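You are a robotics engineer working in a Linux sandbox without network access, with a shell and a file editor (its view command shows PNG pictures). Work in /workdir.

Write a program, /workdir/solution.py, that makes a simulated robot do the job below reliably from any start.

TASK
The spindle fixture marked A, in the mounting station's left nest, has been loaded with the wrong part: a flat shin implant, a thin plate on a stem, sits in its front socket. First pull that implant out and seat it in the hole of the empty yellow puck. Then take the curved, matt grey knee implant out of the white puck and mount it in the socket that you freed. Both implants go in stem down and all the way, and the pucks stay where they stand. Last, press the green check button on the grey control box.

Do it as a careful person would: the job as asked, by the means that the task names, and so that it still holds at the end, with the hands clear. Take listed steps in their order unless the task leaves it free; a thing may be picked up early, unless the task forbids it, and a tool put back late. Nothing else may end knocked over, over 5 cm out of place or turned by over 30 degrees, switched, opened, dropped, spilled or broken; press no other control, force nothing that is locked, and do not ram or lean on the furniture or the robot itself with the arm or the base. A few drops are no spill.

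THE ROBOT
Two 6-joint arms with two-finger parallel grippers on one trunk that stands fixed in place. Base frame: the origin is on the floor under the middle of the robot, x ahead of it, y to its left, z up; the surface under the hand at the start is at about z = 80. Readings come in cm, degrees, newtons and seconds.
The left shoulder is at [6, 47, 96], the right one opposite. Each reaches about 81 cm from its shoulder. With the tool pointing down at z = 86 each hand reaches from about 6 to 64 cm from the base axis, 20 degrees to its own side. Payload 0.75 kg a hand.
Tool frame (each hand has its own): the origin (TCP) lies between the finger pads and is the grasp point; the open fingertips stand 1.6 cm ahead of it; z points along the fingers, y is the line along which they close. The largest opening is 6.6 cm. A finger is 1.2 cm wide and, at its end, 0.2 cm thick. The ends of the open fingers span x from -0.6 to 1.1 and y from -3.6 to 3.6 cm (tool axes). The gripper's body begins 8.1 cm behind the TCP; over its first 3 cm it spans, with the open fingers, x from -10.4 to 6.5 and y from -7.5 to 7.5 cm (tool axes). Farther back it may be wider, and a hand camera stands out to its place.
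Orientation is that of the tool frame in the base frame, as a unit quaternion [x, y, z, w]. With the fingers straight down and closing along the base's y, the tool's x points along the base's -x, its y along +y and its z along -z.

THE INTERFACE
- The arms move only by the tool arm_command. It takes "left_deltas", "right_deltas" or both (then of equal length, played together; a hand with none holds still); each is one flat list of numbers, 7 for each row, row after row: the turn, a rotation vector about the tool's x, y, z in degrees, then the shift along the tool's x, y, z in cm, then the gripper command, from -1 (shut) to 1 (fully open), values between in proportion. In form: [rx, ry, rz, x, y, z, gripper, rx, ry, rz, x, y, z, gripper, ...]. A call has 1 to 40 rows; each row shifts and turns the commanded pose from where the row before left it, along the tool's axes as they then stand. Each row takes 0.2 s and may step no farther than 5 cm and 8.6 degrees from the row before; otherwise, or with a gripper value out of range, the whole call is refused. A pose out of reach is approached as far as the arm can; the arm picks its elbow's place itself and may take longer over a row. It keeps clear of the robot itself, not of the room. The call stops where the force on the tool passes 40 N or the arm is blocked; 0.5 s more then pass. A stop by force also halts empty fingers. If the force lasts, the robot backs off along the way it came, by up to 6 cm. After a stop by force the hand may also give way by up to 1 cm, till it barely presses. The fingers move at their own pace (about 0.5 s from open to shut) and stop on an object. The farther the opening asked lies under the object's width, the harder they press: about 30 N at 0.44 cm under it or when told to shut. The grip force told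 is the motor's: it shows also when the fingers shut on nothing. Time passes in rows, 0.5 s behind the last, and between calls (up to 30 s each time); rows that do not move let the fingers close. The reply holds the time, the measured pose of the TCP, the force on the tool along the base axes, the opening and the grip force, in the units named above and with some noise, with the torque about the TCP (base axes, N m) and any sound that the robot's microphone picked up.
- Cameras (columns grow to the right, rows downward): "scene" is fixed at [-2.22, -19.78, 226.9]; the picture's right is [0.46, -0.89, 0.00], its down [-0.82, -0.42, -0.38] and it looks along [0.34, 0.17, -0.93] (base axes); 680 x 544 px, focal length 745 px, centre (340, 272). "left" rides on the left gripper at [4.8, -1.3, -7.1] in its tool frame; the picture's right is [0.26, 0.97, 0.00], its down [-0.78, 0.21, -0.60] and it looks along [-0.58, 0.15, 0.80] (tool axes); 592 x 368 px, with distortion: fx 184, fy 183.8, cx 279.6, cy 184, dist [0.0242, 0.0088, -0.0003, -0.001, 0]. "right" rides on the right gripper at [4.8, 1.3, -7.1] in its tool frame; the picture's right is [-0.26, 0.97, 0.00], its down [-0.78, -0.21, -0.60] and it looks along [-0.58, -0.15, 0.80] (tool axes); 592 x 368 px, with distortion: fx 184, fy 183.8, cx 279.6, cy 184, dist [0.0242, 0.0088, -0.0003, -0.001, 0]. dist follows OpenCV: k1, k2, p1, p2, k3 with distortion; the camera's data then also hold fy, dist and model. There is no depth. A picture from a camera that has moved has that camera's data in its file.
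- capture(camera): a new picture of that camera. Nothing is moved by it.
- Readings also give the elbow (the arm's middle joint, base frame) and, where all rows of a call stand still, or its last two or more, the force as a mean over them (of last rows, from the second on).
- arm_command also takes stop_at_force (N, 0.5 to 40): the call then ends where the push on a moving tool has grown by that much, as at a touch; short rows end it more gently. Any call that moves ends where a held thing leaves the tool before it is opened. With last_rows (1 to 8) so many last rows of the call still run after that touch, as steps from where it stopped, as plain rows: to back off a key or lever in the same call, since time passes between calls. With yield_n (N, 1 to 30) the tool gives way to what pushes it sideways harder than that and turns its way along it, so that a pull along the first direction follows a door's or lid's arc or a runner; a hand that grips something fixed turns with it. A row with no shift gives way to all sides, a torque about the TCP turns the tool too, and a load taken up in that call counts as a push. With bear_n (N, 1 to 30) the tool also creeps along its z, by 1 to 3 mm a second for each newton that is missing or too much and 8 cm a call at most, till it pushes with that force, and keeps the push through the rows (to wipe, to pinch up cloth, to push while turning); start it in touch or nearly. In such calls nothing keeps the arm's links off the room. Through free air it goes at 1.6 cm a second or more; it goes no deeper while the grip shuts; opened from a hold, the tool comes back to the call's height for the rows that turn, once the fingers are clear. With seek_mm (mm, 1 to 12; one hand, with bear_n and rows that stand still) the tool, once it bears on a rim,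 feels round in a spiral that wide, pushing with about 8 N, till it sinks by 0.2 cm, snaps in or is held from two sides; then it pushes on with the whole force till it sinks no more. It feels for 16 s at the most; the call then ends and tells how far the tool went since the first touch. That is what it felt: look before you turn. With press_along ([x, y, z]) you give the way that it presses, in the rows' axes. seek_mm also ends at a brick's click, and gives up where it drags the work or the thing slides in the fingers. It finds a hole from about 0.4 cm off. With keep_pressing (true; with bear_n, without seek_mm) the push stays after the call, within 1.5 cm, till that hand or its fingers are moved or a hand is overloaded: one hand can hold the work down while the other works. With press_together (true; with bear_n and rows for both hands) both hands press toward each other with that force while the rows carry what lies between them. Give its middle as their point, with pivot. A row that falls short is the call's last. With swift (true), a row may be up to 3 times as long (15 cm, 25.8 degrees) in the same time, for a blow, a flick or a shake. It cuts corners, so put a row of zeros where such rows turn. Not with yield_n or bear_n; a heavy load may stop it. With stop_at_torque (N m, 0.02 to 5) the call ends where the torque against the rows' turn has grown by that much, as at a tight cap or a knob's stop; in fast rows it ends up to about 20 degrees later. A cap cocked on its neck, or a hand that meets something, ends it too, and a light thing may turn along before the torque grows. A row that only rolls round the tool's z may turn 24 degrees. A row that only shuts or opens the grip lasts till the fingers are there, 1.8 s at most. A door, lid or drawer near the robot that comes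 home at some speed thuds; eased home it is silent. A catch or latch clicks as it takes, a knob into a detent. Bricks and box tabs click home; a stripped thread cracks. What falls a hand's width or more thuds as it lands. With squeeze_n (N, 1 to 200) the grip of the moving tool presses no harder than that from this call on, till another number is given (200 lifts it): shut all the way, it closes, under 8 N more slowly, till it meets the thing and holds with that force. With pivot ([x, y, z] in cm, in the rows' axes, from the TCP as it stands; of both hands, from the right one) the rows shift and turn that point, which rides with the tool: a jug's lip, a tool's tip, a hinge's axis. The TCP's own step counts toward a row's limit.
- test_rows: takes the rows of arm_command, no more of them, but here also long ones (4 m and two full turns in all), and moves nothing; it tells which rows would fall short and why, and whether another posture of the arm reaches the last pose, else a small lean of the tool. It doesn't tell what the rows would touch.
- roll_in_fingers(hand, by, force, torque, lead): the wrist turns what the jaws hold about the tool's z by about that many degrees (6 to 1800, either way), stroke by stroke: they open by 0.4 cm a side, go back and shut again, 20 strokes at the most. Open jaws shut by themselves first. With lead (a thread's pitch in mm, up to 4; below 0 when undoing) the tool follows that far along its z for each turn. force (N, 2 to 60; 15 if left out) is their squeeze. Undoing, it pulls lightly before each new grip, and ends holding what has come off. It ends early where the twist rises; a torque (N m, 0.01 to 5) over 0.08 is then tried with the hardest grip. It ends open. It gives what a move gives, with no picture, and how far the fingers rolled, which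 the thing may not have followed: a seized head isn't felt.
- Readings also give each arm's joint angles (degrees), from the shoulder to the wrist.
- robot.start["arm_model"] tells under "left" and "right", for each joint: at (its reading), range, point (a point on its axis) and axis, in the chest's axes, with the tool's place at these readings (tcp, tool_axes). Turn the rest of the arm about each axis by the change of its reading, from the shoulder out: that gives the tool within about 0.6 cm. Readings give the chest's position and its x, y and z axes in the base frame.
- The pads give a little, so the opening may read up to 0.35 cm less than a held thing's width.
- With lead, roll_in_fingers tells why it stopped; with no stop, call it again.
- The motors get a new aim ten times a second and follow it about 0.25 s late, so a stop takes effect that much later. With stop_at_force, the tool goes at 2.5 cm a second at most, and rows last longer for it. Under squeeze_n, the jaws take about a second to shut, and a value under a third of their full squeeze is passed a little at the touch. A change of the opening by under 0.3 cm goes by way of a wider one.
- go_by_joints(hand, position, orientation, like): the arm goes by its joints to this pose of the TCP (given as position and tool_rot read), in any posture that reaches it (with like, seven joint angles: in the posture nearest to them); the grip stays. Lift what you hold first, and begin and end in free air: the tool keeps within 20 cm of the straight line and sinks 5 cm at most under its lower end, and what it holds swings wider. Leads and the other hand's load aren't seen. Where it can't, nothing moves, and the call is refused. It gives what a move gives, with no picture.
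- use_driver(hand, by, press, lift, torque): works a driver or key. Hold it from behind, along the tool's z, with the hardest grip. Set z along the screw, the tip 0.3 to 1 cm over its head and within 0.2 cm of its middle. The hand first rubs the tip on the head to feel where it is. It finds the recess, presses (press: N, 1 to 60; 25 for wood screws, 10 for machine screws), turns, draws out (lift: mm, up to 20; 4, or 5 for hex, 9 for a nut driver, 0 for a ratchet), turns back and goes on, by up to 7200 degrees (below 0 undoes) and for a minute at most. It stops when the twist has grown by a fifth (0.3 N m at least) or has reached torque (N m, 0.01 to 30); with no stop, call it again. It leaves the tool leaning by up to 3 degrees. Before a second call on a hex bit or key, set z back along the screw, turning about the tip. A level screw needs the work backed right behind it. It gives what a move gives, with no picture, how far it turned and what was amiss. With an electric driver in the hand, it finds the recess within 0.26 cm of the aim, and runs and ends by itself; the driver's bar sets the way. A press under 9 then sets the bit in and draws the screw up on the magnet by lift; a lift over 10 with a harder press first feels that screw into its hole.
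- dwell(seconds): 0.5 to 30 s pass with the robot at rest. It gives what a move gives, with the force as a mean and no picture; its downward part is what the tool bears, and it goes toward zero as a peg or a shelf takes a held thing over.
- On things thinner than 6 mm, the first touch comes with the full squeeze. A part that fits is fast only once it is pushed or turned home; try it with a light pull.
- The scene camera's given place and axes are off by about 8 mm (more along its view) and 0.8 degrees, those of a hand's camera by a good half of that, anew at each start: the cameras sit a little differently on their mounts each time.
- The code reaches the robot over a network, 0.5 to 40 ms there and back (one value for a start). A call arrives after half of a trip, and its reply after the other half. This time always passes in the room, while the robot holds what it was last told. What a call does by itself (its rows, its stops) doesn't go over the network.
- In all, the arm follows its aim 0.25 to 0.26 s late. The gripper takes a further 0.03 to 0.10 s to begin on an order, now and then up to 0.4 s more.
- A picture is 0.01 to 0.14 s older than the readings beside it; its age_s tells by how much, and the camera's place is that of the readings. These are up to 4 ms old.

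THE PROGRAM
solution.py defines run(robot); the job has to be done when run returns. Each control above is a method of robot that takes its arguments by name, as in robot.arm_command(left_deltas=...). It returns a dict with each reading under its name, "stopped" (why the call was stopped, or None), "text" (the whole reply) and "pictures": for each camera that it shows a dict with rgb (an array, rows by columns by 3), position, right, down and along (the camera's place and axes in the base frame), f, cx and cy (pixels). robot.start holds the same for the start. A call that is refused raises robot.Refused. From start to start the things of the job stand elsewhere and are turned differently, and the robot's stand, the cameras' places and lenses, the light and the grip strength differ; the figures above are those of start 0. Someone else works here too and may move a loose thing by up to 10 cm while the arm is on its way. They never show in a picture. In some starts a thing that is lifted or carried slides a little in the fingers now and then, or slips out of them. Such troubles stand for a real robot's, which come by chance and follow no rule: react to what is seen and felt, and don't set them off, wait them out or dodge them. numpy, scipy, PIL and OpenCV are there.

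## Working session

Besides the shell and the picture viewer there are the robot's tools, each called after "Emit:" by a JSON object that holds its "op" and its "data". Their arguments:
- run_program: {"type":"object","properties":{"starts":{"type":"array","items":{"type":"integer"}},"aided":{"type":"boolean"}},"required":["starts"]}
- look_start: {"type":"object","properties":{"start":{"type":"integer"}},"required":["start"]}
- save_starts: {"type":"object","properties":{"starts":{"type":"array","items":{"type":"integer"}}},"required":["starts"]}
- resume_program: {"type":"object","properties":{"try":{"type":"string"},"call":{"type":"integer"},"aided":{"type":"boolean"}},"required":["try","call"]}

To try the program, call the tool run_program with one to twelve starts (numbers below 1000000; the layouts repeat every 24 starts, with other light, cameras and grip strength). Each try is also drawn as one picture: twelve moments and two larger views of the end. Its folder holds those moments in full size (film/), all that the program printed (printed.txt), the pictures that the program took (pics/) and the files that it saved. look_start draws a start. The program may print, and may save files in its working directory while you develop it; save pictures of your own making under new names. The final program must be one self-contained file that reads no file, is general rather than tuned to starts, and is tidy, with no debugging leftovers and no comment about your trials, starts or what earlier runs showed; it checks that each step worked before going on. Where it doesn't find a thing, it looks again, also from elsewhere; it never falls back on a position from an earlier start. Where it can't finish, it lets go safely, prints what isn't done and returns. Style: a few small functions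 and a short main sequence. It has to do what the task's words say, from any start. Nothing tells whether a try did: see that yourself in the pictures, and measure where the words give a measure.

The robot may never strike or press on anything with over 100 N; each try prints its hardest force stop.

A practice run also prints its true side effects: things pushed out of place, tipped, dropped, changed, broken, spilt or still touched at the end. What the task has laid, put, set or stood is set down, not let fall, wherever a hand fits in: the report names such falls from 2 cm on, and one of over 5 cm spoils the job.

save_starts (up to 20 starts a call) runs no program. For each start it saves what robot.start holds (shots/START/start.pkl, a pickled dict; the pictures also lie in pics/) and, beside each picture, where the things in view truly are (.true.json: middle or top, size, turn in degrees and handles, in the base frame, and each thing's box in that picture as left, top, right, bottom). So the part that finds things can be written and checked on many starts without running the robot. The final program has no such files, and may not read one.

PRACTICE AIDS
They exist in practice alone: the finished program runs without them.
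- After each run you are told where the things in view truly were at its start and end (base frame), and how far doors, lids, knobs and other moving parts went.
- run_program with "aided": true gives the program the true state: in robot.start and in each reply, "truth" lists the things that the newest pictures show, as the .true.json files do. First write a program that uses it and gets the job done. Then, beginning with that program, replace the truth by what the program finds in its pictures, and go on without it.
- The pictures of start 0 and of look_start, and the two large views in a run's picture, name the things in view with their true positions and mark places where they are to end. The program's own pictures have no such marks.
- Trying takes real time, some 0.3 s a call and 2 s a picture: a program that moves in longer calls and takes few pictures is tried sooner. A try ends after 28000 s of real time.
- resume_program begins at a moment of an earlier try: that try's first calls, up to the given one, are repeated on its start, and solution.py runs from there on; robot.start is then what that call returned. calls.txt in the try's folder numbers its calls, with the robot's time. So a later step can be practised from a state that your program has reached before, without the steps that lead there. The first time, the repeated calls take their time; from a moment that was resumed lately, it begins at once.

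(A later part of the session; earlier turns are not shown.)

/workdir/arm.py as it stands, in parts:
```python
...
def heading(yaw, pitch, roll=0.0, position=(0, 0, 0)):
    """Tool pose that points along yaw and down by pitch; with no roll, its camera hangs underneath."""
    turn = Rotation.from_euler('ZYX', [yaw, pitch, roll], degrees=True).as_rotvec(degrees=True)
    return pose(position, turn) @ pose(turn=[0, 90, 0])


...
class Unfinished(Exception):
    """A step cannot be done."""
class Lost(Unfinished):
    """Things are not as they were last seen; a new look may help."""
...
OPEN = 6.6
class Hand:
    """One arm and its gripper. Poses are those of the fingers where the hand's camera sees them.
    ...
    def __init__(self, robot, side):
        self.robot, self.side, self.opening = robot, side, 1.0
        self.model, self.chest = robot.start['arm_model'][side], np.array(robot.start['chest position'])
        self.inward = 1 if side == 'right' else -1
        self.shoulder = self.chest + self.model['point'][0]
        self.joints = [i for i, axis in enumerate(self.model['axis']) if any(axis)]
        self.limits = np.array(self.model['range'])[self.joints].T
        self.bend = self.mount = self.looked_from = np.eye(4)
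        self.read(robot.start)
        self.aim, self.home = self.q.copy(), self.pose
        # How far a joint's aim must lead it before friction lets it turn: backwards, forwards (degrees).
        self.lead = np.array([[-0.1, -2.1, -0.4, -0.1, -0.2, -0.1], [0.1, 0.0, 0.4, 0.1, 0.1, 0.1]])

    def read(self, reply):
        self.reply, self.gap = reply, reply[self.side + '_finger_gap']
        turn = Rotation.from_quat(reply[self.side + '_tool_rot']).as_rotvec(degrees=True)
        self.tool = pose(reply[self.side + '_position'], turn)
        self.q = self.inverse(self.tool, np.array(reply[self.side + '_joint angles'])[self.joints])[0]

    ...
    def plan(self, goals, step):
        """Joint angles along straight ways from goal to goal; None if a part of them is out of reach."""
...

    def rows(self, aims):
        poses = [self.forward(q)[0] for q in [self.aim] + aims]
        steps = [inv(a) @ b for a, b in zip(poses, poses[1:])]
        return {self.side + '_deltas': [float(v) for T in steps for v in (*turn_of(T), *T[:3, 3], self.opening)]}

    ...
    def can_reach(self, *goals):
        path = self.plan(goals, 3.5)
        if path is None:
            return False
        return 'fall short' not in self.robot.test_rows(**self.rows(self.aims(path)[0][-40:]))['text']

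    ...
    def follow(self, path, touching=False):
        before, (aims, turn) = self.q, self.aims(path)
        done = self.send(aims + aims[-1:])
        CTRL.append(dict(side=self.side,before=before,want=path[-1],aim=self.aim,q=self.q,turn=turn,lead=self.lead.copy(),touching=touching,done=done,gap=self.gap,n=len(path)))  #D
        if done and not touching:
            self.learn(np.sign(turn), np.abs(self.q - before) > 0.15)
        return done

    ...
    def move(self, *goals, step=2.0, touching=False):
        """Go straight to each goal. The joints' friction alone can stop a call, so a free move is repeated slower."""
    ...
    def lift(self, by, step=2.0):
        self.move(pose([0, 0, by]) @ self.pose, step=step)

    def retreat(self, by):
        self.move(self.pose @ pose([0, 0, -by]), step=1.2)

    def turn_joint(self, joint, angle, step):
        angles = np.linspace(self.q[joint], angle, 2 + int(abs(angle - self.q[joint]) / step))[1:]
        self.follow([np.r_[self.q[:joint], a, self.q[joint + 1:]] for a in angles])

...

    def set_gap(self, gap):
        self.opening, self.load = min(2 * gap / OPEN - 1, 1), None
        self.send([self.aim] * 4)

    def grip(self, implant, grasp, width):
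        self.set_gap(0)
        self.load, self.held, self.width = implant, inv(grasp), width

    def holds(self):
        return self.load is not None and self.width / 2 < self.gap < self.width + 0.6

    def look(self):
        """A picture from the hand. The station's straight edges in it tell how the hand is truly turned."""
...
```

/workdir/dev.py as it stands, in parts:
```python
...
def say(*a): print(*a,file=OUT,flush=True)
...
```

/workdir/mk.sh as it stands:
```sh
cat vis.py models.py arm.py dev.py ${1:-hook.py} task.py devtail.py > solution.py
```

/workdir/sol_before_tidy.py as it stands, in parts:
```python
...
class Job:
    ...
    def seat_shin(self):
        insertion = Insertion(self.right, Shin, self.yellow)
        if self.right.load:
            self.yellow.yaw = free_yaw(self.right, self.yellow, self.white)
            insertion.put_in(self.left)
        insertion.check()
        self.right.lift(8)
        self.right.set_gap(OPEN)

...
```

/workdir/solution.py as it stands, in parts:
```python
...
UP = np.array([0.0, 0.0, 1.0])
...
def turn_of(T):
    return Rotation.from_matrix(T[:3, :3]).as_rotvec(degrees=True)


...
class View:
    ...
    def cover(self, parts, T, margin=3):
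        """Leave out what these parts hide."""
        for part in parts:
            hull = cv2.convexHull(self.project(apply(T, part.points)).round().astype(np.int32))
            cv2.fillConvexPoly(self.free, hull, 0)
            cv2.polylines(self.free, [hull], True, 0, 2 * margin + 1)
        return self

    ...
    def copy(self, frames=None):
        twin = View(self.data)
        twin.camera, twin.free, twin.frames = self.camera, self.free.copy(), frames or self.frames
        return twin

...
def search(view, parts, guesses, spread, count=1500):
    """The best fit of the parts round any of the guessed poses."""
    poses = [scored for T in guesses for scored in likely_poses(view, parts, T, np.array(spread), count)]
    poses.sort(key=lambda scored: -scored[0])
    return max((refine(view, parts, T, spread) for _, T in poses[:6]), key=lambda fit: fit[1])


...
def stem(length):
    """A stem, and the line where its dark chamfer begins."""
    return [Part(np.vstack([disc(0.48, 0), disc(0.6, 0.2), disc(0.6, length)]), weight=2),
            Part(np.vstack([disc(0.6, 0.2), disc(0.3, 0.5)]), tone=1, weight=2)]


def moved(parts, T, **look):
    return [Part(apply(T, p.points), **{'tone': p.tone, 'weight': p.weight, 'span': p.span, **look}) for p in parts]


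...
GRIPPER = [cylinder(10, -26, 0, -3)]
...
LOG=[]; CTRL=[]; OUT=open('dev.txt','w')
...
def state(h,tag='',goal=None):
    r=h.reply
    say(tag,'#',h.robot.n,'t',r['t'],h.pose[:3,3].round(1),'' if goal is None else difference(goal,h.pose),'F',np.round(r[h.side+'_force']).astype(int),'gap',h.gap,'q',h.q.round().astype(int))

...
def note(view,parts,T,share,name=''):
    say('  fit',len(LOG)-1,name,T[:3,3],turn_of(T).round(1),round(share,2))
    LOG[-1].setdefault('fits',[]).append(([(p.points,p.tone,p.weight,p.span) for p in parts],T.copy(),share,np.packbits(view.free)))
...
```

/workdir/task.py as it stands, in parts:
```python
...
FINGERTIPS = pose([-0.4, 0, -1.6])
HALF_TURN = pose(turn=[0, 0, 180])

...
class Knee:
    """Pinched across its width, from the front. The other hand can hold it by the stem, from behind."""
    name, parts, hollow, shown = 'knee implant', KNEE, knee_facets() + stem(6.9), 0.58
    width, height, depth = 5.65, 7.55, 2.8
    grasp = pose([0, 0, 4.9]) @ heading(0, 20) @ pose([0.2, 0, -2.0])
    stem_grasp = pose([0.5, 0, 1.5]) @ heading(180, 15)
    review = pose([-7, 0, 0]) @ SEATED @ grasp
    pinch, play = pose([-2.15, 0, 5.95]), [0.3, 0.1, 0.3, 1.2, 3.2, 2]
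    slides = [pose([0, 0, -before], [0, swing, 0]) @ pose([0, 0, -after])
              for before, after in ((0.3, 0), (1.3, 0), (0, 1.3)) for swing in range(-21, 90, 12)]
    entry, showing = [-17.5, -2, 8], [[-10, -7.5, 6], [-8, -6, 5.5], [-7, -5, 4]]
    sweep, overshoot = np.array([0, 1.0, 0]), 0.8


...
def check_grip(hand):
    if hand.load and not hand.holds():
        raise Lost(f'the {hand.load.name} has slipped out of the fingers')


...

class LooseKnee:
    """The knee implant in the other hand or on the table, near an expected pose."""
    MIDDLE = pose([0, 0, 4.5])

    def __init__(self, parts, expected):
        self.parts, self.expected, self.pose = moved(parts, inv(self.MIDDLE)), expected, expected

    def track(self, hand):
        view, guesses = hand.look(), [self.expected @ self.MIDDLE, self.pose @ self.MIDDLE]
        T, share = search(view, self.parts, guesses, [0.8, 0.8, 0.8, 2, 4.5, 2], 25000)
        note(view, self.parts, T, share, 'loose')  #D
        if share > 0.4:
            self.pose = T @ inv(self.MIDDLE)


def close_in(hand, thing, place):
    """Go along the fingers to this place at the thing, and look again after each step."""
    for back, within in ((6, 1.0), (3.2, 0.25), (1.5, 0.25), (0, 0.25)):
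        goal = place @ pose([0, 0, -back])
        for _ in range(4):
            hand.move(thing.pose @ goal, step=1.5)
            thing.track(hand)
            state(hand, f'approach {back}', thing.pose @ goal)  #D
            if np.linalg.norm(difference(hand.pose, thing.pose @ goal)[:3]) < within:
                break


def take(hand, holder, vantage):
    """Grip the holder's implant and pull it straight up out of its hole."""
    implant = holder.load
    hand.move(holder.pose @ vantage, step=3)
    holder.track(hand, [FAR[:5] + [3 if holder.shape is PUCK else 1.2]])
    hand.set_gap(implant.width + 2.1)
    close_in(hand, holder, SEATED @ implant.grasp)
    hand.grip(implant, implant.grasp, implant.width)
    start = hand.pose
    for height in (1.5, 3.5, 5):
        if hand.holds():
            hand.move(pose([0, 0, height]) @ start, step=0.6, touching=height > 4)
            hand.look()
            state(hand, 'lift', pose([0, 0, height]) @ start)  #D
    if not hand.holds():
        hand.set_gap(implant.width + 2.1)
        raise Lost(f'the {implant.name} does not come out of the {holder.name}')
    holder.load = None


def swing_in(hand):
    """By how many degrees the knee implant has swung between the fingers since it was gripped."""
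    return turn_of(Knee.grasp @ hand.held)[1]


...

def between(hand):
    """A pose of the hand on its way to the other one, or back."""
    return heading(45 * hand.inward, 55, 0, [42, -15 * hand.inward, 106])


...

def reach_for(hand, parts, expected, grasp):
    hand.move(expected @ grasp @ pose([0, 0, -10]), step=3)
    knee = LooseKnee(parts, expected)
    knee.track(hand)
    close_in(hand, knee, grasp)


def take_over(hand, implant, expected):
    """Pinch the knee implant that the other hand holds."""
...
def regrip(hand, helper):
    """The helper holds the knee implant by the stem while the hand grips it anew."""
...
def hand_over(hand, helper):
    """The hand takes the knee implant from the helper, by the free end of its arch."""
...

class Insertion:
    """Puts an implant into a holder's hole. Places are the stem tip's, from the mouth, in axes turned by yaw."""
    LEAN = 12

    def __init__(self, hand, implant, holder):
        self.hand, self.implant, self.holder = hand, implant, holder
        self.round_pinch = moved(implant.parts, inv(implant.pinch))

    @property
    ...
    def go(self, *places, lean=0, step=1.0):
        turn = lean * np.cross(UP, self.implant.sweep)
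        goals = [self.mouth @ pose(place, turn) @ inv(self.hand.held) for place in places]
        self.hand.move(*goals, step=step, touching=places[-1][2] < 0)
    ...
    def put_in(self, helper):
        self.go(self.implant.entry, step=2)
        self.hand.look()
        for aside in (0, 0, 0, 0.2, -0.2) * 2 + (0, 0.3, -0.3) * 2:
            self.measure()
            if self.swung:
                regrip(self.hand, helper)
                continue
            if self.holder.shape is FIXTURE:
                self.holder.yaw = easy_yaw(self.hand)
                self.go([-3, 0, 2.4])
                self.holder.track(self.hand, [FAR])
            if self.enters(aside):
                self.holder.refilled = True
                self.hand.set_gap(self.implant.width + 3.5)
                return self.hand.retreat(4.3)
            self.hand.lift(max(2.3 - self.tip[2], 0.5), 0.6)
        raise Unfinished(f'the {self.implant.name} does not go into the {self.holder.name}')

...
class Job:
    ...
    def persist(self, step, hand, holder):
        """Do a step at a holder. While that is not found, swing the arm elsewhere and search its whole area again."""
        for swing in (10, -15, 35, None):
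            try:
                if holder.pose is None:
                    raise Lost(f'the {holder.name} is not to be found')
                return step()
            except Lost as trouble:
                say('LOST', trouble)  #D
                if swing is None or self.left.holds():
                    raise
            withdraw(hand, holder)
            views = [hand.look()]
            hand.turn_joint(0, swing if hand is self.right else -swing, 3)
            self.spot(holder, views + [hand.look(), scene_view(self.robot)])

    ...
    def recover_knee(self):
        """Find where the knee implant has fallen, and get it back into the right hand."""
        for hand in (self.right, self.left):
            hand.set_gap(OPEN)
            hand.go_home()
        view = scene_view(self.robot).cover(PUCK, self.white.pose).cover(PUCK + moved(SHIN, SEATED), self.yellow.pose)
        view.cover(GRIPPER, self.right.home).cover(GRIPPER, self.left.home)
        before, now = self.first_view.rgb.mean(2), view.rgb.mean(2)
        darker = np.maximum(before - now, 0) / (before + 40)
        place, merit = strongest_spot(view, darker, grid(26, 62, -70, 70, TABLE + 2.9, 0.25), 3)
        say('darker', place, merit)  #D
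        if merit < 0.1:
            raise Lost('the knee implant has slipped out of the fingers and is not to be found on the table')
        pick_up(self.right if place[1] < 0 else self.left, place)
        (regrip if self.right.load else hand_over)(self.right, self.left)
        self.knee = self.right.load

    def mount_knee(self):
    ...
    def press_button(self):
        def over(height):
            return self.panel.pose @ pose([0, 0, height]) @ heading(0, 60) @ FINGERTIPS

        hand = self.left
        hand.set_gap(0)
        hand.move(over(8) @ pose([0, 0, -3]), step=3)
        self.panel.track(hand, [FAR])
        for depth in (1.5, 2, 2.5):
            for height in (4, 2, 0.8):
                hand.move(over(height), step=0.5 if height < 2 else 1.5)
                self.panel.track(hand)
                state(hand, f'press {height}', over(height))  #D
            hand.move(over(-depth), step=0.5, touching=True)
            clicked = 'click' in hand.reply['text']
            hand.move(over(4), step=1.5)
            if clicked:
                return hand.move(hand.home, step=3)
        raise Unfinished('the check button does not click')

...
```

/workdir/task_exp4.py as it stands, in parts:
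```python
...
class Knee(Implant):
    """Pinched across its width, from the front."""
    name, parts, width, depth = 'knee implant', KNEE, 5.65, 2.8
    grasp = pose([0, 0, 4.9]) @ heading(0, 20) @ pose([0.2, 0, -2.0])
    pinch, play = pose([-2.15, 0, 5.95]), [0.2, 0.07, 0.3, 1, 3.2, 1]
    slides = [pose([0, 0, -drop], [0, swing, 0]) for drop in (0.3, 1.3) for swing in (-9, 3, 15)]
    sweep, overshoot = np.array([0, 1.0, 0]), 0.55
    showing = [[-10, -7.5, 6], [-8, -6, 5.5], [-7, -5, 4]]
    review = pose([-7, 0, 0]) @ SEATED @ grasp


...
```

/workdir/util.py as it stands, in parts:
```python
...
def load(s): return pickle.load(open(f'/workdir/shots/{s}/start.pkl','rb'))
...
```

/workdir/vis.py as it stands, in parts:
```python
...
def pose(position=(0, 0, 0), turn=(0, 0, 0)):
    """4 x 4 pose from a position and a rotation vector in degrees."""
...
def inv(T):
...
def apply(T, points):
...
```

```bash
cd /workdir; cat > t45.py <<'EOF'
from util import *
import pickle, time
src=''.join(open(f).read() for f in ('vis.py','models.py','arm.py'))+'\ndef say(*a): print(*a)\nCTRL=[]\n'+open('task.py').read()
exec(src)
np.set_printoptions(suppress=True,precision=2,linewidth=200)
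class R: start=load(0)
H={s:Hand(R,s) for s in ('right','left')}
def room(h,*goals):
    path=h.plan(goals,6)
    if path is None: return -99,None
    return min(np.min(path[-1]-h.limits[0]),np.min(h.limits[1]-path[-1]),np.min(np.array(path)[:,4])),path[-1]
def meet(g,t,held,P=(38,0,109)):
    if held[2,0]>0: held=held@HALF_TURN
    along,facing=held[2,:3],Knee.grasp[:3,2]
    lv=Rotation.align_vectors([[0,g.inward,0],[1,0,0]],[along-facing,along+facing])[0].as_rotvec(degrees=True)
    res=[]
    for tilt in range(-50,171,20):
        T=pose(P,[0,tilt,0])@pose(turn=lv)@pose([0,0,-4.9])
        a,qa=room(g,T@inv(held)); b,qb=room(t,T@Knee.grasp@pose([0,0,-10]),T@Knee.grasp)
        res.append((min(a,b),tilt,qa,qb))
    best=max(res,key=lambda r:r[0])
    print(g.side,'angle',np.degrees(np.arccos(along@facing)).round(),[int(r[0]) for r in res],best[1],*[None if q is None else q.round().astype(int) for q in best[2:]])
rng=np.random.default_rng(0)
for i in range(36):
    rest=[[0,-155,0],[0,-155,0],[90,0,0],[-90,0,0]][i%4]
    p=np.array([rng.uniform(33,54),rng.uniform(-45,30),82.9]); T=pose(p,[0,0,rng.uniform(0,360)])@pose(turn=rest)@pose([0,0,-4.9])
    g=H['right' if p[1]<0 else 'left']; t=H['left' if p[1]<0 else 'right']
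    az=np.degrees(np.arctan2(*(p-g.shoulder)[1::-1]))
    Gs=[]
    for d in (0,-40,40):
        s=heading(az+d,60)[:3,:3].T@T[:3,2]
        Gs.append(heading(az+d,60,np.degrees(np.arctan(s[1]/s[0])),apply(T,[0,0,1.1]))@pose([-0.4,0,-0.6]))
    rs=[room(g,G@pose([0,0,-10]),G)[0] for G in Gs]; G=Gs[np.argmax(rs)]
    print(i,rest,p[:2].round(),int(room(g,heading(az,72,0,p)@pose([0,0,-10]))[0]),np.array(rs).astype(int),end=' ')
    meet(g,t,inv(G)@T)
for sw in (0,20,50,85,-15):
    grasp=Knee.pinch@pose(turn=[0,-sw,0])@inv(Knee.pinch)@Knee.grasp
    print(sw,end=' '); meet(H['right'],H['left'],inv(grasp))
EOF
time python t45.py
```

```text
0 [0, -155, 0] [ 46. -25.] 45 [21 39 39] right angle 145.0 [21, 31, 30, 36, 32, 32, -99, 18, 39, 50, 46, 44] 130 [  36   16   85   81   64 -117] [36 20 86 83 63 75]
1 [0, -155, 0] [33. 16.] 42 [17 37 36] left angle 144.0 [20, 29, 29, 35, 31, 31, -99, 18, 39, 50, 46, 43] 130 [  36   16   85   80   64 -118] [36 20 85 82 64 76]
2 [90, 0, 0] [46. 10.] 47 [28 29 28] left angle 84.0 [-99, -99, -99, -99, 13, 27, 47, 43, 34, -99, -99, -99] 70 [47 19 71 21 48 51] [  50   11   79   18   47 -115]
3 [-90, 0, 0] [53. 16.] 44 [28 29 20] left angle 88.0 [-99, -99, -99, -99, -11, -99, -99, -99, -99, -99, -99, -99] 30 [ 60  10 104  76 -11 109] [ 60   4 103 -68  12  64]
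4 [0, -155, 0] [ 51. -42.] 44 [19 36 39] right angle 109.0 [8, -99, -99, -99, 4, 7, -99, -99, 26, 39, -99, -99] 130 [  34   25   65   63   81 -135] [ 36  29  62  63  79 121]
5 [0, -155, 0] [37. 20.] 42 [15 33 36] left angle 114.0 [11, 3, -99, -99, 8, -99, 24, 39, 49, 42, -99, -99] 110 [  37   18   74   57   69 -122] [ 38  21  72  57  66 116]
6 [90, 0, 0] [ 39. -13.] 46 [17  7 34] right angle 87.0 [-99, -99, -99, -99, -11, -99, -99, -99, -99, -99, -99, -99] 30 [ 60  10 104  77 -11 108] [ 60   4 103 -68  12  64]
7 [-90, 0, 0] [36.  5.] 49 [15 34 36] left angle 110.0 [7, -99, -99, -99, 5, -99, 6, -99, -99, -99, 33, 30] 150 [  33   37   61   74   87 -109] [  34   35   59   73   86 -141]
8 [0, -155, 0] [ 46. -16.] 48 [25 41 42] right angle 133.0 [18, 20, 19, 24, 23, 24, -99, 21, 39, 47, 43, 40] 130 [  35   18   80   74   69 -119] [36 22 79 75 68 86]
9 [0, -155, 0] [54.  6.] 30 [28 22 20] left angle 130.0 [-99, -99, -38, 12, 19, 25, 37, 36, 20, -99, -99, 11] 70 [ 40   9  89  64  42 -26] [ 43   9  94  68  37 118]
10 [90, 0, 0] [ 47. -16.] 49 [19 39 34] right angle 115.0 [-99, -99, -99, -29, 7, 16, 32, 48, 49, 43, 37, 33] 110 [40 15 81 59 63 21] [38 20 74 58 66 51]
11 [-90, 0, 0] [48. -6.] 38 [25 19 18] right angle 91.0 [-99, -99, -99, -99, 8, 23, 43, 44, 37, 31, -99, -99] 90 [42 25 64 37 62 57] [  44   18   69   35   62 -114]
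12 [0, -155, 0] [43. 22.] 44 [20 39 38] left angle 147.0 [23, 32, 32, 37, 34, 31, -99, 18, 39, 50, 47, 44] 130 [  36   16   86   82   63 -117] [36 19 87 84 63 74]
13 [0, -155, 0] [41. -2.] 43 [32 32 33] right angle 160.0 [-99, -99, -99, 8, 27, 37, 44, 50, 48, -99, -99, -99] 90 [ 36  15  90  88  53 -60] [ 38  14  97  94  51 106]
14 [90, 0, 0] [ 45. -20.] 46 [12 32 34] right angle 110.0 [-99, -99, -99, -99, 5, 15, 33, 50, 48, 41, 35, 31] 90 [44  9 87 49 51 10] [42 14 80 49 54 47]
15 [-90, 0, 0] [ 52. -28.] 47 [16 38 25] right angle 112.0 [-99, -99, -99, -99, 6, 15, 33, 50, 49, 42, 36, 32] 90 [44  9 88 51 50  9] [42 14 80 50 53 44]
16 [0, -155, 0] [35. 17.] 42 [17 35 37] left angle 137.0 [-99, -99, -38, 13, 22, 29, 38, 39, 21, -99, -99, 11] 90 [ 37  15  84  70  53 -17] [ 40  13  90  72  49 135]
17 [0, -155, 0] [38. 21.] 42 [17 37 34] left angle 123.0 [18, 11, 8, 12, 16, 20, 3, 22, 38, 45, 40, -99] 130 [  35   21   74   69   74 -122] [36 24 73 70 72 97]
18 [90, 0, 0] [ 40. -34.] 41 [  5 -99  32] right angle 105.0 [4, -99, -99, -99, 0, -99, 4, -99, -99, -99, 31, 28] 150 [  33   38   57   72   89 -105] [  34   37   54   72   89 -142]
19 [-90, 0, 0] [ 50. -28.] 46 [15 31 37] right angle 117.0 [12, 5, 2, 7, 11, 0, 5, -99, -99, 27, 35, 33] 150 [  33   34   67   76   82 -113] [  34   32   65   76   82 -135]
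20 [0, -155, 0] [ 41. -30.] 42 [16 36 35] right angle 148.0 [-99, -99, -99, 17, 27, 36, 41, 48, 29, -99, -99, 8] 90 [ 36  16  87  79  52 -34] [ 39  13  94  84  49 125]
21 [0, -155, 0] [ 45. -23.] 45 [18 36 37] right angle 115.0 [12, 3, -99, 0, -99, 16, 34, 49, 49, 42, -99, -99] 90 [  41   10   83   51   55 -118] [ 42  14  81  52  53 106]
22 [90, 0, 0] [37. 26.] 41 [ 6 14 33] left angle 114.0 [-99, -99, -99, -29, 7, 15, 32, 49, 49, 43, 37, 33] 110 [40 15 80 58 64 22] [38 20 73 58 66 52]
23 [-90, 0, 0] [35.  2.] 49 [24 34 19] left angle 90.0 [-99, -99, -99, -99, -10, -99, -99, -99, -99, -99, -99, -99] 30 [ 59  10 105  70 -10 113] [ 60   4 104 -69  11  65]
24 [0, -155, 0] [42. 27.] 43 [15 34 35] left angle 114.0 [-99, -99, -99, -99, 8, 19, 36, 52, 44, 31, -99, -99] 90 [ 39  13  80  52  56 -17] [ 42  14  81  52  53 117]
25 [0, -155, 0] [42.  2.] 40 [34 29 30] left angle 147.0 [23, 32, 32, 38, 34, 31, -99, 18, 39, 50, 47, 45] 130 [  36   16   86   82   63 -117] [36 19 87 84 63 74]
26 [90, 0, 0] [ 53. -10.] 37 [25 20 18] right angle 97.0 [-99, -99, -99, -99, -99, 21, 41, 46, 39, 33, 29, 25] 90 [42 24 68 41 59 55] [  43   17   73   39   59 -118]
27 [-90, 0, 0] [43. -5.] 44 [21 36 37] right angle 120.0 [-99, -99, -99, -30, 8, 17, 31, 46, 50, 44, 39, 35] 110 [41 14 84 62 60 11] [38 19 77 61 64 28]
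28 [0, -155, 0] [42. 10.] 49 [26 42 41] left angle 162.0 [43, -99, -99, 1, 26, 35, 43, 50, 51, 36, -99, -99] 110 [ 35  18  88  90  57 -49] [ 37  16  95  94  55 120]
29 [0, -155, 0] [ 53. -36.] 46 [20 37 40] right angle 111.0 [-99, -99, -99, -99, 6, 19, 37, 45, 33, -99, -99, -99] 90 [39 14 78 49 58 22] [ 42  15  79  49  54 129]
30 [90, 0, 0] [52. 28.] 48 [16 38 19] left angle 110.0 [7, -99, -99, -99, 5, -99, 6, -99, -99, -99, 33, 30] 150 [  33   37   61   73   87 -109] [  34   35   59   73   86 -141]
31 [-90, 0, 0] [51. 29.] 47 [17 33 31] left angle 101.0 [-99, -99, -99, -99, -99, 12, 4, -99, -99, -99, 32, 27] 150 [  38   30   62   72   86 -143] [34 38 52 72 91 38]
32 [0, -155, 0] [36. 28.] 41 [14 34 34] left angle 148.0 [-99, -99, -99, 17, 27, 36, 41, 48, 29, -99, -99, 8] 90 [ 36  16  87  79  52 -34] [ 39  13  94  84  49 126]
33 [0, -155, 0] [50. -9.] 40 [34 28 29] right angle 151.0 [-99, -99, -99, 18, 28, 36, 42, 49, 31, -99, -99, 7] 90 [ 36  15  87  81  52 -38] [ 39  13  95  86  49 123]
34 [90, 0, 0] [50. 24.] 47 [14 32 36] left angle 103.0 [3, -99, -99, -99, -99, -99, 3, -99, -99, -99, 30, 27] 150 [  33   39   55   72   90 -103] [  34   38   53   72   90 -142]
35 [-90, 0, 0] [ 44. -12.] 50 [16 34 37] right angle 108.0 [-99, -99, -99, -99, -8, 14, 34, 51, 48, 40, 34, 30] 90 [44 10 86 47 52 11] [43 15 78 47 55 51]
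0 right angle 140.0 [30, 28, -99, -99, -99, 21, 34, 45, 53, 49, 45, 43] 110 [ 37  17  87  76  57 -74] [ 37  17  87  76  57 -74]
20 right angle 160.0 [46, 46, -99, -99, -99, 17, 34, 42, 50, 51, 49, 47] 130 [ 36  18  92  93  59 -68] [ 36  18  94  94  59 -70]
50 right angle 170.0 [46, 48, 49, 51, 50, 50, 51, 52, 52, 52, 52, -99] 90 [ 39  17 100 105  53  60] [ 38  15 100 103  53  63]
85 right angle 135.0 [26, 22, 24, 29, 25, 28, 36, 46, 51, 48, -99, -99] 110 [ 40  19  87  75  55 106] [ 37  17  84  72  59 111]
-15 right angle 125.0 [19, 13, -99, -99, -99, 20, 35, 48, 51, 46, 41, 37] 110 [ 38  18  82  66  61 -64] [ 38  18  80  65  62 -63]
real	0m30.215s
user	0m30.189s
sys	0m0.060s
```

```bash
cd /workdir; cp task.py task_v50.py; cp arm.py arm_v50.py; cat hook_swing.py; python - <<'EOF'
def sub(f,a,b):
    s=open(f).read(); assert s.count(a)==1,(f,a,s.count(a)); open(f,'w').write(s.replace(a,b))
s=open('arm.py').read(); a=s.index('    def turn_joint'); b=s.index('    def set_gap')
open('arm.py','w').write(s[:a]+'''    def turn_to(self, q):
        """Go by the joints to these angles."""
        for step in (3.5, 2, 1):
            if self.follow(list(np.linspace(self.q, q, 2 + int(np.abs(q - self.q).max() / step))[1:])):
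                return
        raise Lost(f'the {self.side} arm is blocked')

    def go_home(self):
        self.lift(max(0, 95 - self.pose[2, 3]), 1)
        self.turn_to(self.home)

'''+s[b:])
sub('arm.py','self.aim, self.home = self.q.copy(), self.pose','self.aim = self.home = self.q')
sub('arm.py','''    def rows(self, aims):''','''    def room(self, *goals):
        """By how many degrees its joints end off their limits, and its wrist keeps off straight on the way."""
        path = self.plan(goals, 6)
        if path is None:
            return -np.inf
        return min(np.abs(path[-1] - self.limits).min(), np.min(path, 0)[4])

    def rows(self, aims):''')
s=open('task.py').read()
a=s.index('def between('); b=s.index('class Insertion')
s=s[:a]+'''def hand_over(giver, taker):
    """The taker pinches the knee implant by that end of its arch which the giver leaves free."""
    if giver.held[2, 0] > 0:
        giver.load, giver.held = Knee if giver.load is TurnedKnee else TurnedKnee, giver.held @ HALF_TURN
    along, facing = giver.held[2, :3], Knee.grasp[:3, 2]
    level = Rotation.align_vectors([[0, giver.inward, 0], [1, 0, 0]], [along - facing, along + facing])[0]
    meetings = [pose([38, 0, 109], [0, tilt, 0]) @ pose(turn=level.as_rotvec(degrees=True)) @ inv(ARCH)
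                for tilt in range(70, 171, 20)]
    meeting = max(meetings, key=lambda T: min(giver.room(T @ inv(giver.held)), taker.room(T @ Knee.grasp)))
    say('HAND OVER', giver.side, giver.load.__name__, along, turn_of(meeting).round())  #D
    for _ in range(2):
        giver.move(meeting @ inv(giver.held), step=3)
        giver.look()
    for _ in range(3):
        check_grip(giver)
        taker.set_gap(OPEN)
        reach_for(taker, giver.load.parts, giver.pose @ giver.held, Knee.grasp)
        taker.grip(giver.load, Knee.grasp, Knee.width)
        state(taker, 'taken over')  #D
        if taker.holds():
            giver.set_gap(OPEN)
            giver.retreat(7)
            return giver.go_home()
    raise Unfinished('the knee implant cannot be gripped anew')


def pick_up(hand, place):
    """Find how the fallen knee implant rests near this place, and lift it by its stem."""
    outward = np.degrees(np.arctan2(*(place - hand.shoulder)[1::-1]))
    hand.move(heading(outward, 75, 0, place) @ pose([0, 0, -10]), step=3)
    view, fits = hand.look(), []
    guesses = [pose(place, [0, 0, yaw]) for yaw in range(0, 360, 20)]
    for turn in ([0, -155, 0], [90, 0, 0], [-90, 0, 0], [0, 63, 0], [0, -63, 0]):
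        rest = pose(turn=turn) @ inv(ARCH)
        T, share = search(view, moved(Knee.hollow, rest), guesses, [1.3, 1.3, 0.5, 1, 4, 5], 5000)
        fits.append((share, T @ rest))
    share, T = max(fits, key=lambda fit: fit[0])
    say('FALLEN', np.round([f[0] for f in fits], 2), apply(T, [0, 0, 3.75]), np.degrees(np.arccos(T[2, 2])).round())  #D
    note(view, Knee.hollow, T, share, 'fallen')  #D
    if share < 0.45:
        raise Lost('the fallen knee implant is not to be seen')
    goals = []
    for yaw in outward + np.array([0, -40, 40]):
        x, y, _ = T[:3, 2] @ heading(yaw, 60)[:3, :3]
        goals.append(heading(yaw, 60, np.degrees(np.arctan(y / x)), apply(T, 1.1 * UP)) @ pose([-0.4, 0, -0.6]))
    grasp = inv(T) @ max(goals, key=hand.room)
    hand.set_gap(4)
    reach_for(hand, Knee.hollow, T, grasp)
    hand.grip(Knee, grasp, 1.15)
    state(hand, 'picked')  #D
    check_grip(hand)
    hand.go_home()


'''+s[b:]
s=s.replace('''def take(hand, holder, vantage):''','''def reach_for(hand, parts, expected, grasp):
    hand.move(expected @ grasp @ pose([0, 0, -9]), step=3)
    knee = LooseKnee(parts, expected)
    knee.track(hand)
    close_in(hand, knee, grasp)


def take(hand, holder, vantage):''')
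a=s.index('class LooseKnee'); b=s.index('def close_in')
s=s[:a]+'''class LooseKnee:
    """The knee implant in the other hand or on the table, near an expected pose."""

    def __init__(self, parts, expected):
        self.parts, self.expected, self.pose = moved(parts, inv(ARCH)), expected, expected

    def track(self, hand):
        view, guesses = hand.look(), [self.expected @ ARCH, self.pose @ ARCH]
        T, share = search(view, self.parts, guesses, [0.8, 0.8, 0.8, 3, 4.5, 3], 25000)
        note(view, self.parts, T, share, 'loose')  #D
        if share > 0.4:
            self.pose = T @ inv(ARCH)


'''+s[b:]
open('task.py','w').write(s)
sub('task.py','HALF_TURN = pose(turn=[0, 0, 180])','HALF_TURN, ARCH = pose(turn=[0, 0, 180]), pose([0, 0, 4.9])')
sub('task.py','''    grasp = pose([0, 0, 4.9]) @ heading(0, 20) @ pose([0.2, 0, -2.0])
    stem_grasp = pose([0.5, 0, 1.5]) @ heading(180, 15)
''','''    grasp = ARCH @ heading(0, 20) @ pose([0.2, 0, -2.0])
''')
sub('task.py','"""Pinched across its width, from the front. The other hand can hold it by the stem, from behind."""','"""Pinched across its width, from the front."""')
sub('task.py','''                regrip(self.hand, helper)
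                continue
''','''                say('REGRIP', swing_in(self.hand))  #D
                self.hand.go_home()
                hand_over(self.hand, helper)
                hand_over(helper, self.hand)
                self.hand.go_home()
                self.go(self.implant.entry, step=3)
                self.hand.look()
                continue
''')
sub('task.py','hand.turn_joint(0, swing if hand is self.right else -swing, 3)','hand.turn_to(np.r_[swing * hand.inward, hand.q[1:]])')
sub('task.py','return hand.move(hand.home, step=3)','return hand.go_home()')
sub('task.py','view.cover(GRIPPER, self.right.home).cover(GRIPPER, self.left.home)','view.cover(GRIPPER, self.right.pose).cover(GRIPPER, self.left.pose)')
sub('task.py','''        (regrip if self.right.load else hand_over)(self.right, self.left)
        self.knee = self.right.load
''','''        if self.right.load:
            hand_over(self.right, self.left)
        hand_over(self.left, self.right)
        self.right.go_home()
        self.knee = self.right.load
''')
EOF
cat > hook_rec.py <<'EOF'
def hook(job, steps):
    rng=np.random.default_rng(int(abs(job.yellow.pose[1,3])*1000))
    r=job.right
    def release():
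        r.set_gap(OPEN); r.lift(max(1,100-r.pose[2,3])); say('RELEASED')
    def first():
        take(r, job.white, heading(0, 55, 0, [-6, 0, 11.5])); r.lift(8); again()
    def recover():
        try: job.recover_knee()
        finally:
            say('TRUTH',[x for l in LOG if l['cam']=='scene' for x in l['truth'] if 'knee' in x['name']][-1:])
        say('RECOVERED',job.knee.__name__); state(r,'recovered')
    def again():
        for _ in range(80):
            p=np.array([rng.uniform(42,50),rng.uniform(-40,18),80.6]); az=np.degrees(np.arctan2(p[1]+47,p[0]-6))
            g=pose(p,[0,0,az+rng.uniform(-35,25)])@pose([0,0,0.3],[rng.uniform(-35,35),rng.uniform(10,40),0])@inv(r.held)
            if min(np.linalg.norm((h.pose[:2,3]-g[:2,3]+k*g[:2,2])) for h in (job.white,job.yellow) for k in (0,6,12))>9 and r.can_reach(pose([0,0,12])@g,g): break
        r.move(pose([0,0,12])@g,step=3); r.look(); r.move(g); release()
    return [('first',first,r,job.white)]+[('rec',recover,r,job.white),('again',again,r,job.white)]*2+[('rec',recover,r,job.white)]
EOF
sh mk.sh hook_rec.py; python -m pyflakes solution.py 2>&1 | head
```

```text
def hook(job, steps):
    """induce a swing after the knee is lifted; push home once"""
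    k=int(abs(job.yellow.pose[1,3])*100)%5
    def swing():
        r=job.right; p=(20,0,45,10,125)[k]; before=r.pose
        r.move(heading(10,p,0,[44,-20,104]))
        job.robot.arm_command(**r.rows([r.aim]*3),squeeze_n=8 if p<100 else 5); r.read(job.robot.arm_command(**r.rows([r.aim]*3),squeeze_n=200))
        say('INDUCED',p); r.move(before)
    return steps[:3]+[('swing',swing,job.right,job.white)]+steps[3:]
python3.13: No module named pyflakes
```

Emit:
{"op": "run_program", "data": {"starts": [1,5,12,7], "aided": true}}

```text
start 1: the program ran to its end; ended at 414 s after 196 calls; force stops 0; side effects: none; picture: runs/051_start1/film.png
truly, at the start (base frame, cm): flat shin implant middle [69.4, -19.0, 105.6], turned -90.0 degrees; yellow puck socket top [40.5, -28.4, 82.0], turned -93.0 degrees; matt knee implant middle [44.0, -11.0, 85.9], turned -90.0 degrees; fixture A socket 1 top [69.5, -19.0, 103.0], turned -90.0 degrees; check button middle [61.7, 35.0, 86.8], slid to -0.0 (shut 0.0, open 0.5); carrier puck middle [40.5, -28.4, 82.3], turned -93.0 degrees; emergency stop button middle [62.7, 52.8, 88.7], slid to 0.0 (shut 0.0, open 0.9); nest selector switch middle [62.0, 46.5, 87.1], turned to -40.0 degrees (shut -40.0, open 40.0); turn button middle [61.7, 40.5, 86.8], slid to -0.0 (shut 0.0, open 0.5)
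truly, at the end (base frame, cm): flat shin implant middle [69.4, -19.0, 105.6], turned -90.0 degrees; yellow puck socket top [40.5, -28.4, 82.0], turned -93.0 degrees; matt knee implant middle [39.1, -4.6, 83.6], turned -158.0 degrees; fixture A socket 1 top [69.5, -19.0, 103.0], turned -90.0 degrees; check button middle [61.7, 35.0, 86.8], slid to -0.0 (shut 0.0, open 0.5); carrier puck middle [44.1, -11.0, 82.3], turned -90.0 degrees; socket tray middle [66.5, 14.0, 81.7], turned -90.0 degrees; carrier puck middle [40.5, -28.4, 82.3], turned -93.0 degrees; catch tray middle [60.5, -20.0, 80.7], turned -90.0 degrees; left table drawer middle [47.0, 22.2, 66.5], slid to 0.0 (shut 0.0, open 38.0); middle table drawer middle [47.0, -24.3, 66.5], slid to 0.0 (shut 0.0, open 38.0); left turning nest middle [75.0, -19.0, 95.9], turned to -0.0 degrees (shut 0.0, open 360.0); turn button middle [61.7, 40.5, 86.8], slid to -0.0 (shut 0.0, open 0.5)
truly, parts that move: check button slides from 0 (shut) to 5 (open) mm: -0 at the start, -0 to -0 on the way, -0 at the end; emergency stop button slides from 0 (shut) to 9 (open) mm: 0 at the start, 0 to 0 on the way, 0 at the end; nest selector switch turns from -40 (shut) to 40 (open) degrees: -40 at the start, -40 to -40 on the way, -40 at the end; turn button slides from 0 (shut) to 5 (open) mm: -0 at the start, -0 to -0 on the way, -0 at the end; middle table drawer slides from 0 (shut) to 380 (open) mm: 0 at the start, 0 to 0 on the way, 0 at the end; left turning nest turns from 0 (shut) to 360 (open) degrees: -0 at the start, -0 to -0 on the way, -0 at the end; left table drawer slides from 0 (shut) to 380 (open) mm: 0 at the start, 0 to 0 on the way, 0 at the end; right turning nest turns from 0 (shut) to 360 (open) degrees: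 0 at the start, 0 to 0 on the way, 0 at the end
Stopped: the knee implant cannot be gripped anew. Not done: rec; again; rec; again; rec

start 5: the program ran to its end; ended at 914 s after 380 calls; force stops 4, the hardest at 47 N; side effects: casting is still touched; picture: runs/051_start5/film.png
truly, at the start (base frame, cm): flat shin implant middle [69.4, -19.0, 105.6], turned -90.0 degrees; yellow puck socket top [40.0, -29.8, 82.0], turned -79.0 degrees; matt knee implant middle [44.0, -11.0, 85.9], turned -90.0 degrees; check button middle [61.7, 35.0, 86.8], slid to -0.0 (shut 0.0, open 0.5); carrier puck middle [40.0, -29.8, 82.3], turned -79.0 degrees; emergency stop button middle [62.7, 52.8, 88.7], slid to 0.0 (shut 0.0, open 0.9); nest selector switch middle [62.0, 46.5, 87.1], turned to -40.0 degrees (shut -40.0, open 40.0); turn button middle [61.7, 40.5, 86.8], slid to -0.0 (shut 0.0, open 0.5)
truly, at the end (base frame, cm): flat shin implant middle [69.4, -19.0, 105.6], turned -90.0 degrees; yellow puck socket top [40.0, -29.8, 82.0], turned -79.0 degrees; matt knee implant middle [29.1, -46.5, 113.6], turned -94.0 degrees; fixture A socket 1 top [69.5, -19.0, 103.0], turned -90.0 degrees; check button middle [61.7, 35.0, 86.8], slid to -0.0 (shut 0.0, open 0.5); carrier puck middle [40.0, -29.8, 82.3], turned -79.0 degrees; emergency stop button middle [62.7, 52.8, 88.7], slid to 0.0 (shut 0.0, open 0.9); nest selector switch middle [62.0, 46.5, 87.1], turned to -40.0 degrees (shut -40.0, open 40.0); turn button middle [61.7, 40.5, 86.8], slid to -0.0 (shut 0.0, open 0.5)
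truly, parts that move: check button slides from 0 (shut) to 5 (open) mm: -0 at the start, -0 to -0 on the way, -0 at the end; emergency stop button slides from 0 (shut) to 9 (open) mm: 0 at the start, 0 to 0 on the way, 0 at the end; nest selector switch turns from -40 (shut) to 40 (open) degrees: -40 at the start, -40 to -40 on the way, -40 at the end; turn button slides from 0 (shut) to 5 (open) mm: -0 at the start, -0 to -0 on the way, -0 at the end; middle table drawer slides from 0 (shut) to 380 (open) mm: 0 at the start, 0 to 0 on the way, 0 at the end; left turning nest turns from 0 (shut) to 360 (open) degrees: -0 at the start, -0 to -0 on the way, -0 at the end; left table drawer slides from 0 (shut) to 380 (open) mm: 0 at the start, 0 to 0 on the way, 0 at the end; right turning nest turns from 0 (shut) to 360 (open) degrees: 0 at the start, 0 to 0 on the way, 0 at the end

start 12: the program ran to its end; ended at 282 s after 134 calls; force stops 0; side effects: casting is still touched; picture: runs/051_start12/film.png
truly, at the start (base frame, cm): flat shin implant middle [69.3, -24.0, 105.6], turned -90.0 degrees; yellow puck socket top [42.0, -43.6, 82.0], turned 172.0 degrees; matt knee implant middle [44.0, -16.0, 85.9], turned -90.0 degrees; fixture A socket 1 top [69.5, -24.0, 103.0], turned -90.0 degrees; check button middle [61.7, 30.0, 86.8], slid to -0.0 (shut 0.0, open 0.5); emergency stop button middle [62.7, 47.8, 88.7], slid to 0.0 (shut 0.0, open 0.9); nest selector switch middle [62.0, 41.5, 87.1], turned to -40.0 degrees (shut -40.0, open 40.0); turn button middle [61.7, 35.5, 86.8], slid to -0.0 (shut 0.0, open 0.5)
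truly, at the end (base frame, cm): flat shin implant middle [69.3, -24.0, 105.6], turned -90.0 degrees; yellow puck socket top [42.0, -43.6, 82.0], turned 172.0 degrees; matt knee implant middle [37.7, 2.9, 91.5], turned -122.0 degrees; check button middle [61.7, 30.0, 86.8], slid to -0.0 (shut 0.0, open 0.5); carrier puck middle [44.0, -16.0, 82.3], turned -90.0 degrees; left table drawer middle [47.0, 17.2, 66.5], slid to 0.0 (shut 0.0, open 38.0); socket tray middle [66.5, 9.0, 81.7], turned -90.0 degrees; catch tray middle [60.5, -25.0, 80.7], turned -90.0 degrees; spindle fixture middle [75.0, -24.0, 119.0], turned -90.0 degrees; left turning nest middle [75.0, -24.0, 95.9], turned to -0.0 degrees (shut 0.0, open 360.0); turn button middle [61.7, 35.5, 86.8], slid to -0.0 (shut 0.0, open 0.5); middle table drawer middle [47.0, -29.3, 66.5], slid to 0.0 (shut 0.0, open 38.0)
truly, parts that move: check button slides from 0 (shut) to 5 (open) mm: -0 at the start, -0 to -0 on the way, -0 at the end; emergency stop button slides from 0 (shut) to 9 (open) mm: 0 at the start, 0 to 0 on the way, 0 at the end; nest selector switch turns from -40 (shut) to 40 (open) degrees: -40 at the start, -40 to -40 on the way, -40 at the end; turn button slides from 0 (shut) to 5 (open) mm: -0 at the start, -0 to -0 on the way, -0 at the end; middle table drawer slides from 0 (shut) to 380 (open) mm: 0 at the start, 0 to 0 on the way, 0 at the end; left turning nest turns from 0 (shut) to 360 (open) degrees: -0 at the start, -0 to -0 on the way, -0 at the end; left table drawer slides from 0 (shut) to 380 (open) mm: 0 at the start, 0 to 0 on the way, 0 at the end; reset button slides from 0 (shut) to 5 (open) mm: -0 at the start, -0 to -0 on the way, -0 at the end
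Stopped: the knee implant cannot be gripped anew. Not done: rec; again; rec; again; rec

start 7: the program ran to its end; ended at 718 s after 307 calls; force stops 1, the hardest at 40 N; side effects: casting is still touched; picture: runs/051_start7/film.png
truly, at the start (base frame, cm): flat shin implant middle [69.4, -19.0, 105.6], turned -90.0 degrees; yellow puck socket top [34.9, -28.9, 82.0], turned 142.0 degrees; matt knee implant middle [44.0, -11.0, 85.9], turned -90.0 degrees; check button middle [61.7, 35.0, 86.8], slid to -0.0 (shut 0.0, open 0.5); carrier puck middle [34.9, -28.9, 82.3], turned 142.0 degrees; emergency stop button middle [62.7, 52.8, 88.7], slid to 0.0 (shut 0.0, open 0.9); nest selector switch middle [62.0, 46.5, 87.1], turned to -40.0 degrees (shut -40.0, open 40.0); turn button middle [61.7, 40.5, 86.8], slid to -0.0 (shut 0.0, open 0.5)
truly, at the end (base frame, cm): flat shin implant middle [69.4, -19.0, 105.6], turned -90.0 degrees; yellow puck socket top [34.9, -28.9, 82.0], turned 142.0 degrees; matt knee implant middle [29.1, -45.7, 113.6], turned 92.0 degrees; fixture A socket 1 top [69.5, -19.0, 103.0], turned -90.0 degrees; check button middle [61.7, 35.0, 86.8], slid to -0.0 (shut 0.0, open 0.5); carrier puck middle [34.9, -28.9, 82.3], turned 142.0 degrees; emergency stop button middle [62.7, 52.8, 88.7], slid to 0.0 (shut 0.0, open 0.9); nest selector switch middle [62.0, 46.5, 87.1], turned to -40.0 degrees (shut -40.0, open 40.0); turn button middle [61.7, 40.5, 86.8], slid to -0.0 (shut 0.0, open 0.5)
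truly, parts that move: check button slides from 0 (shut) to 5 (open) mm: -0 at the start, -0 to -0 on the way, -0 at the end; emergency stop button slides from 0 (shut) to 9 (open) mm: 0 at the start, 0 to 0 on the way, 0 at the end; nest selector switch turns from -40 (shut) to 40 (open) degrees: -40 at the start, -40 to -40 on the way, -40 at the end; turn button slides from 0 (shut) to 5 (open) mm: -0 at the start, -0 to -0 on the way, -0 at the end; middle table drawer slides from 0 (shut) to 380 (open) mm: 0 at the start, 0 to 0 on the way, 0 at the end; left turning nest turns from 0 (shut) to 360 (open) degrees: -0 at the start, -0 to -0 on the way, -0 at the end; left table drawer slides from 0 (shut) to 380 (open) mm: 0 at the start, 0 to 0 on the way, 0 at the end; reset button slides from 0 (shut) to 5 (open) mm: -0 at the start, -0 to -0 on the way, -0 at the end
```

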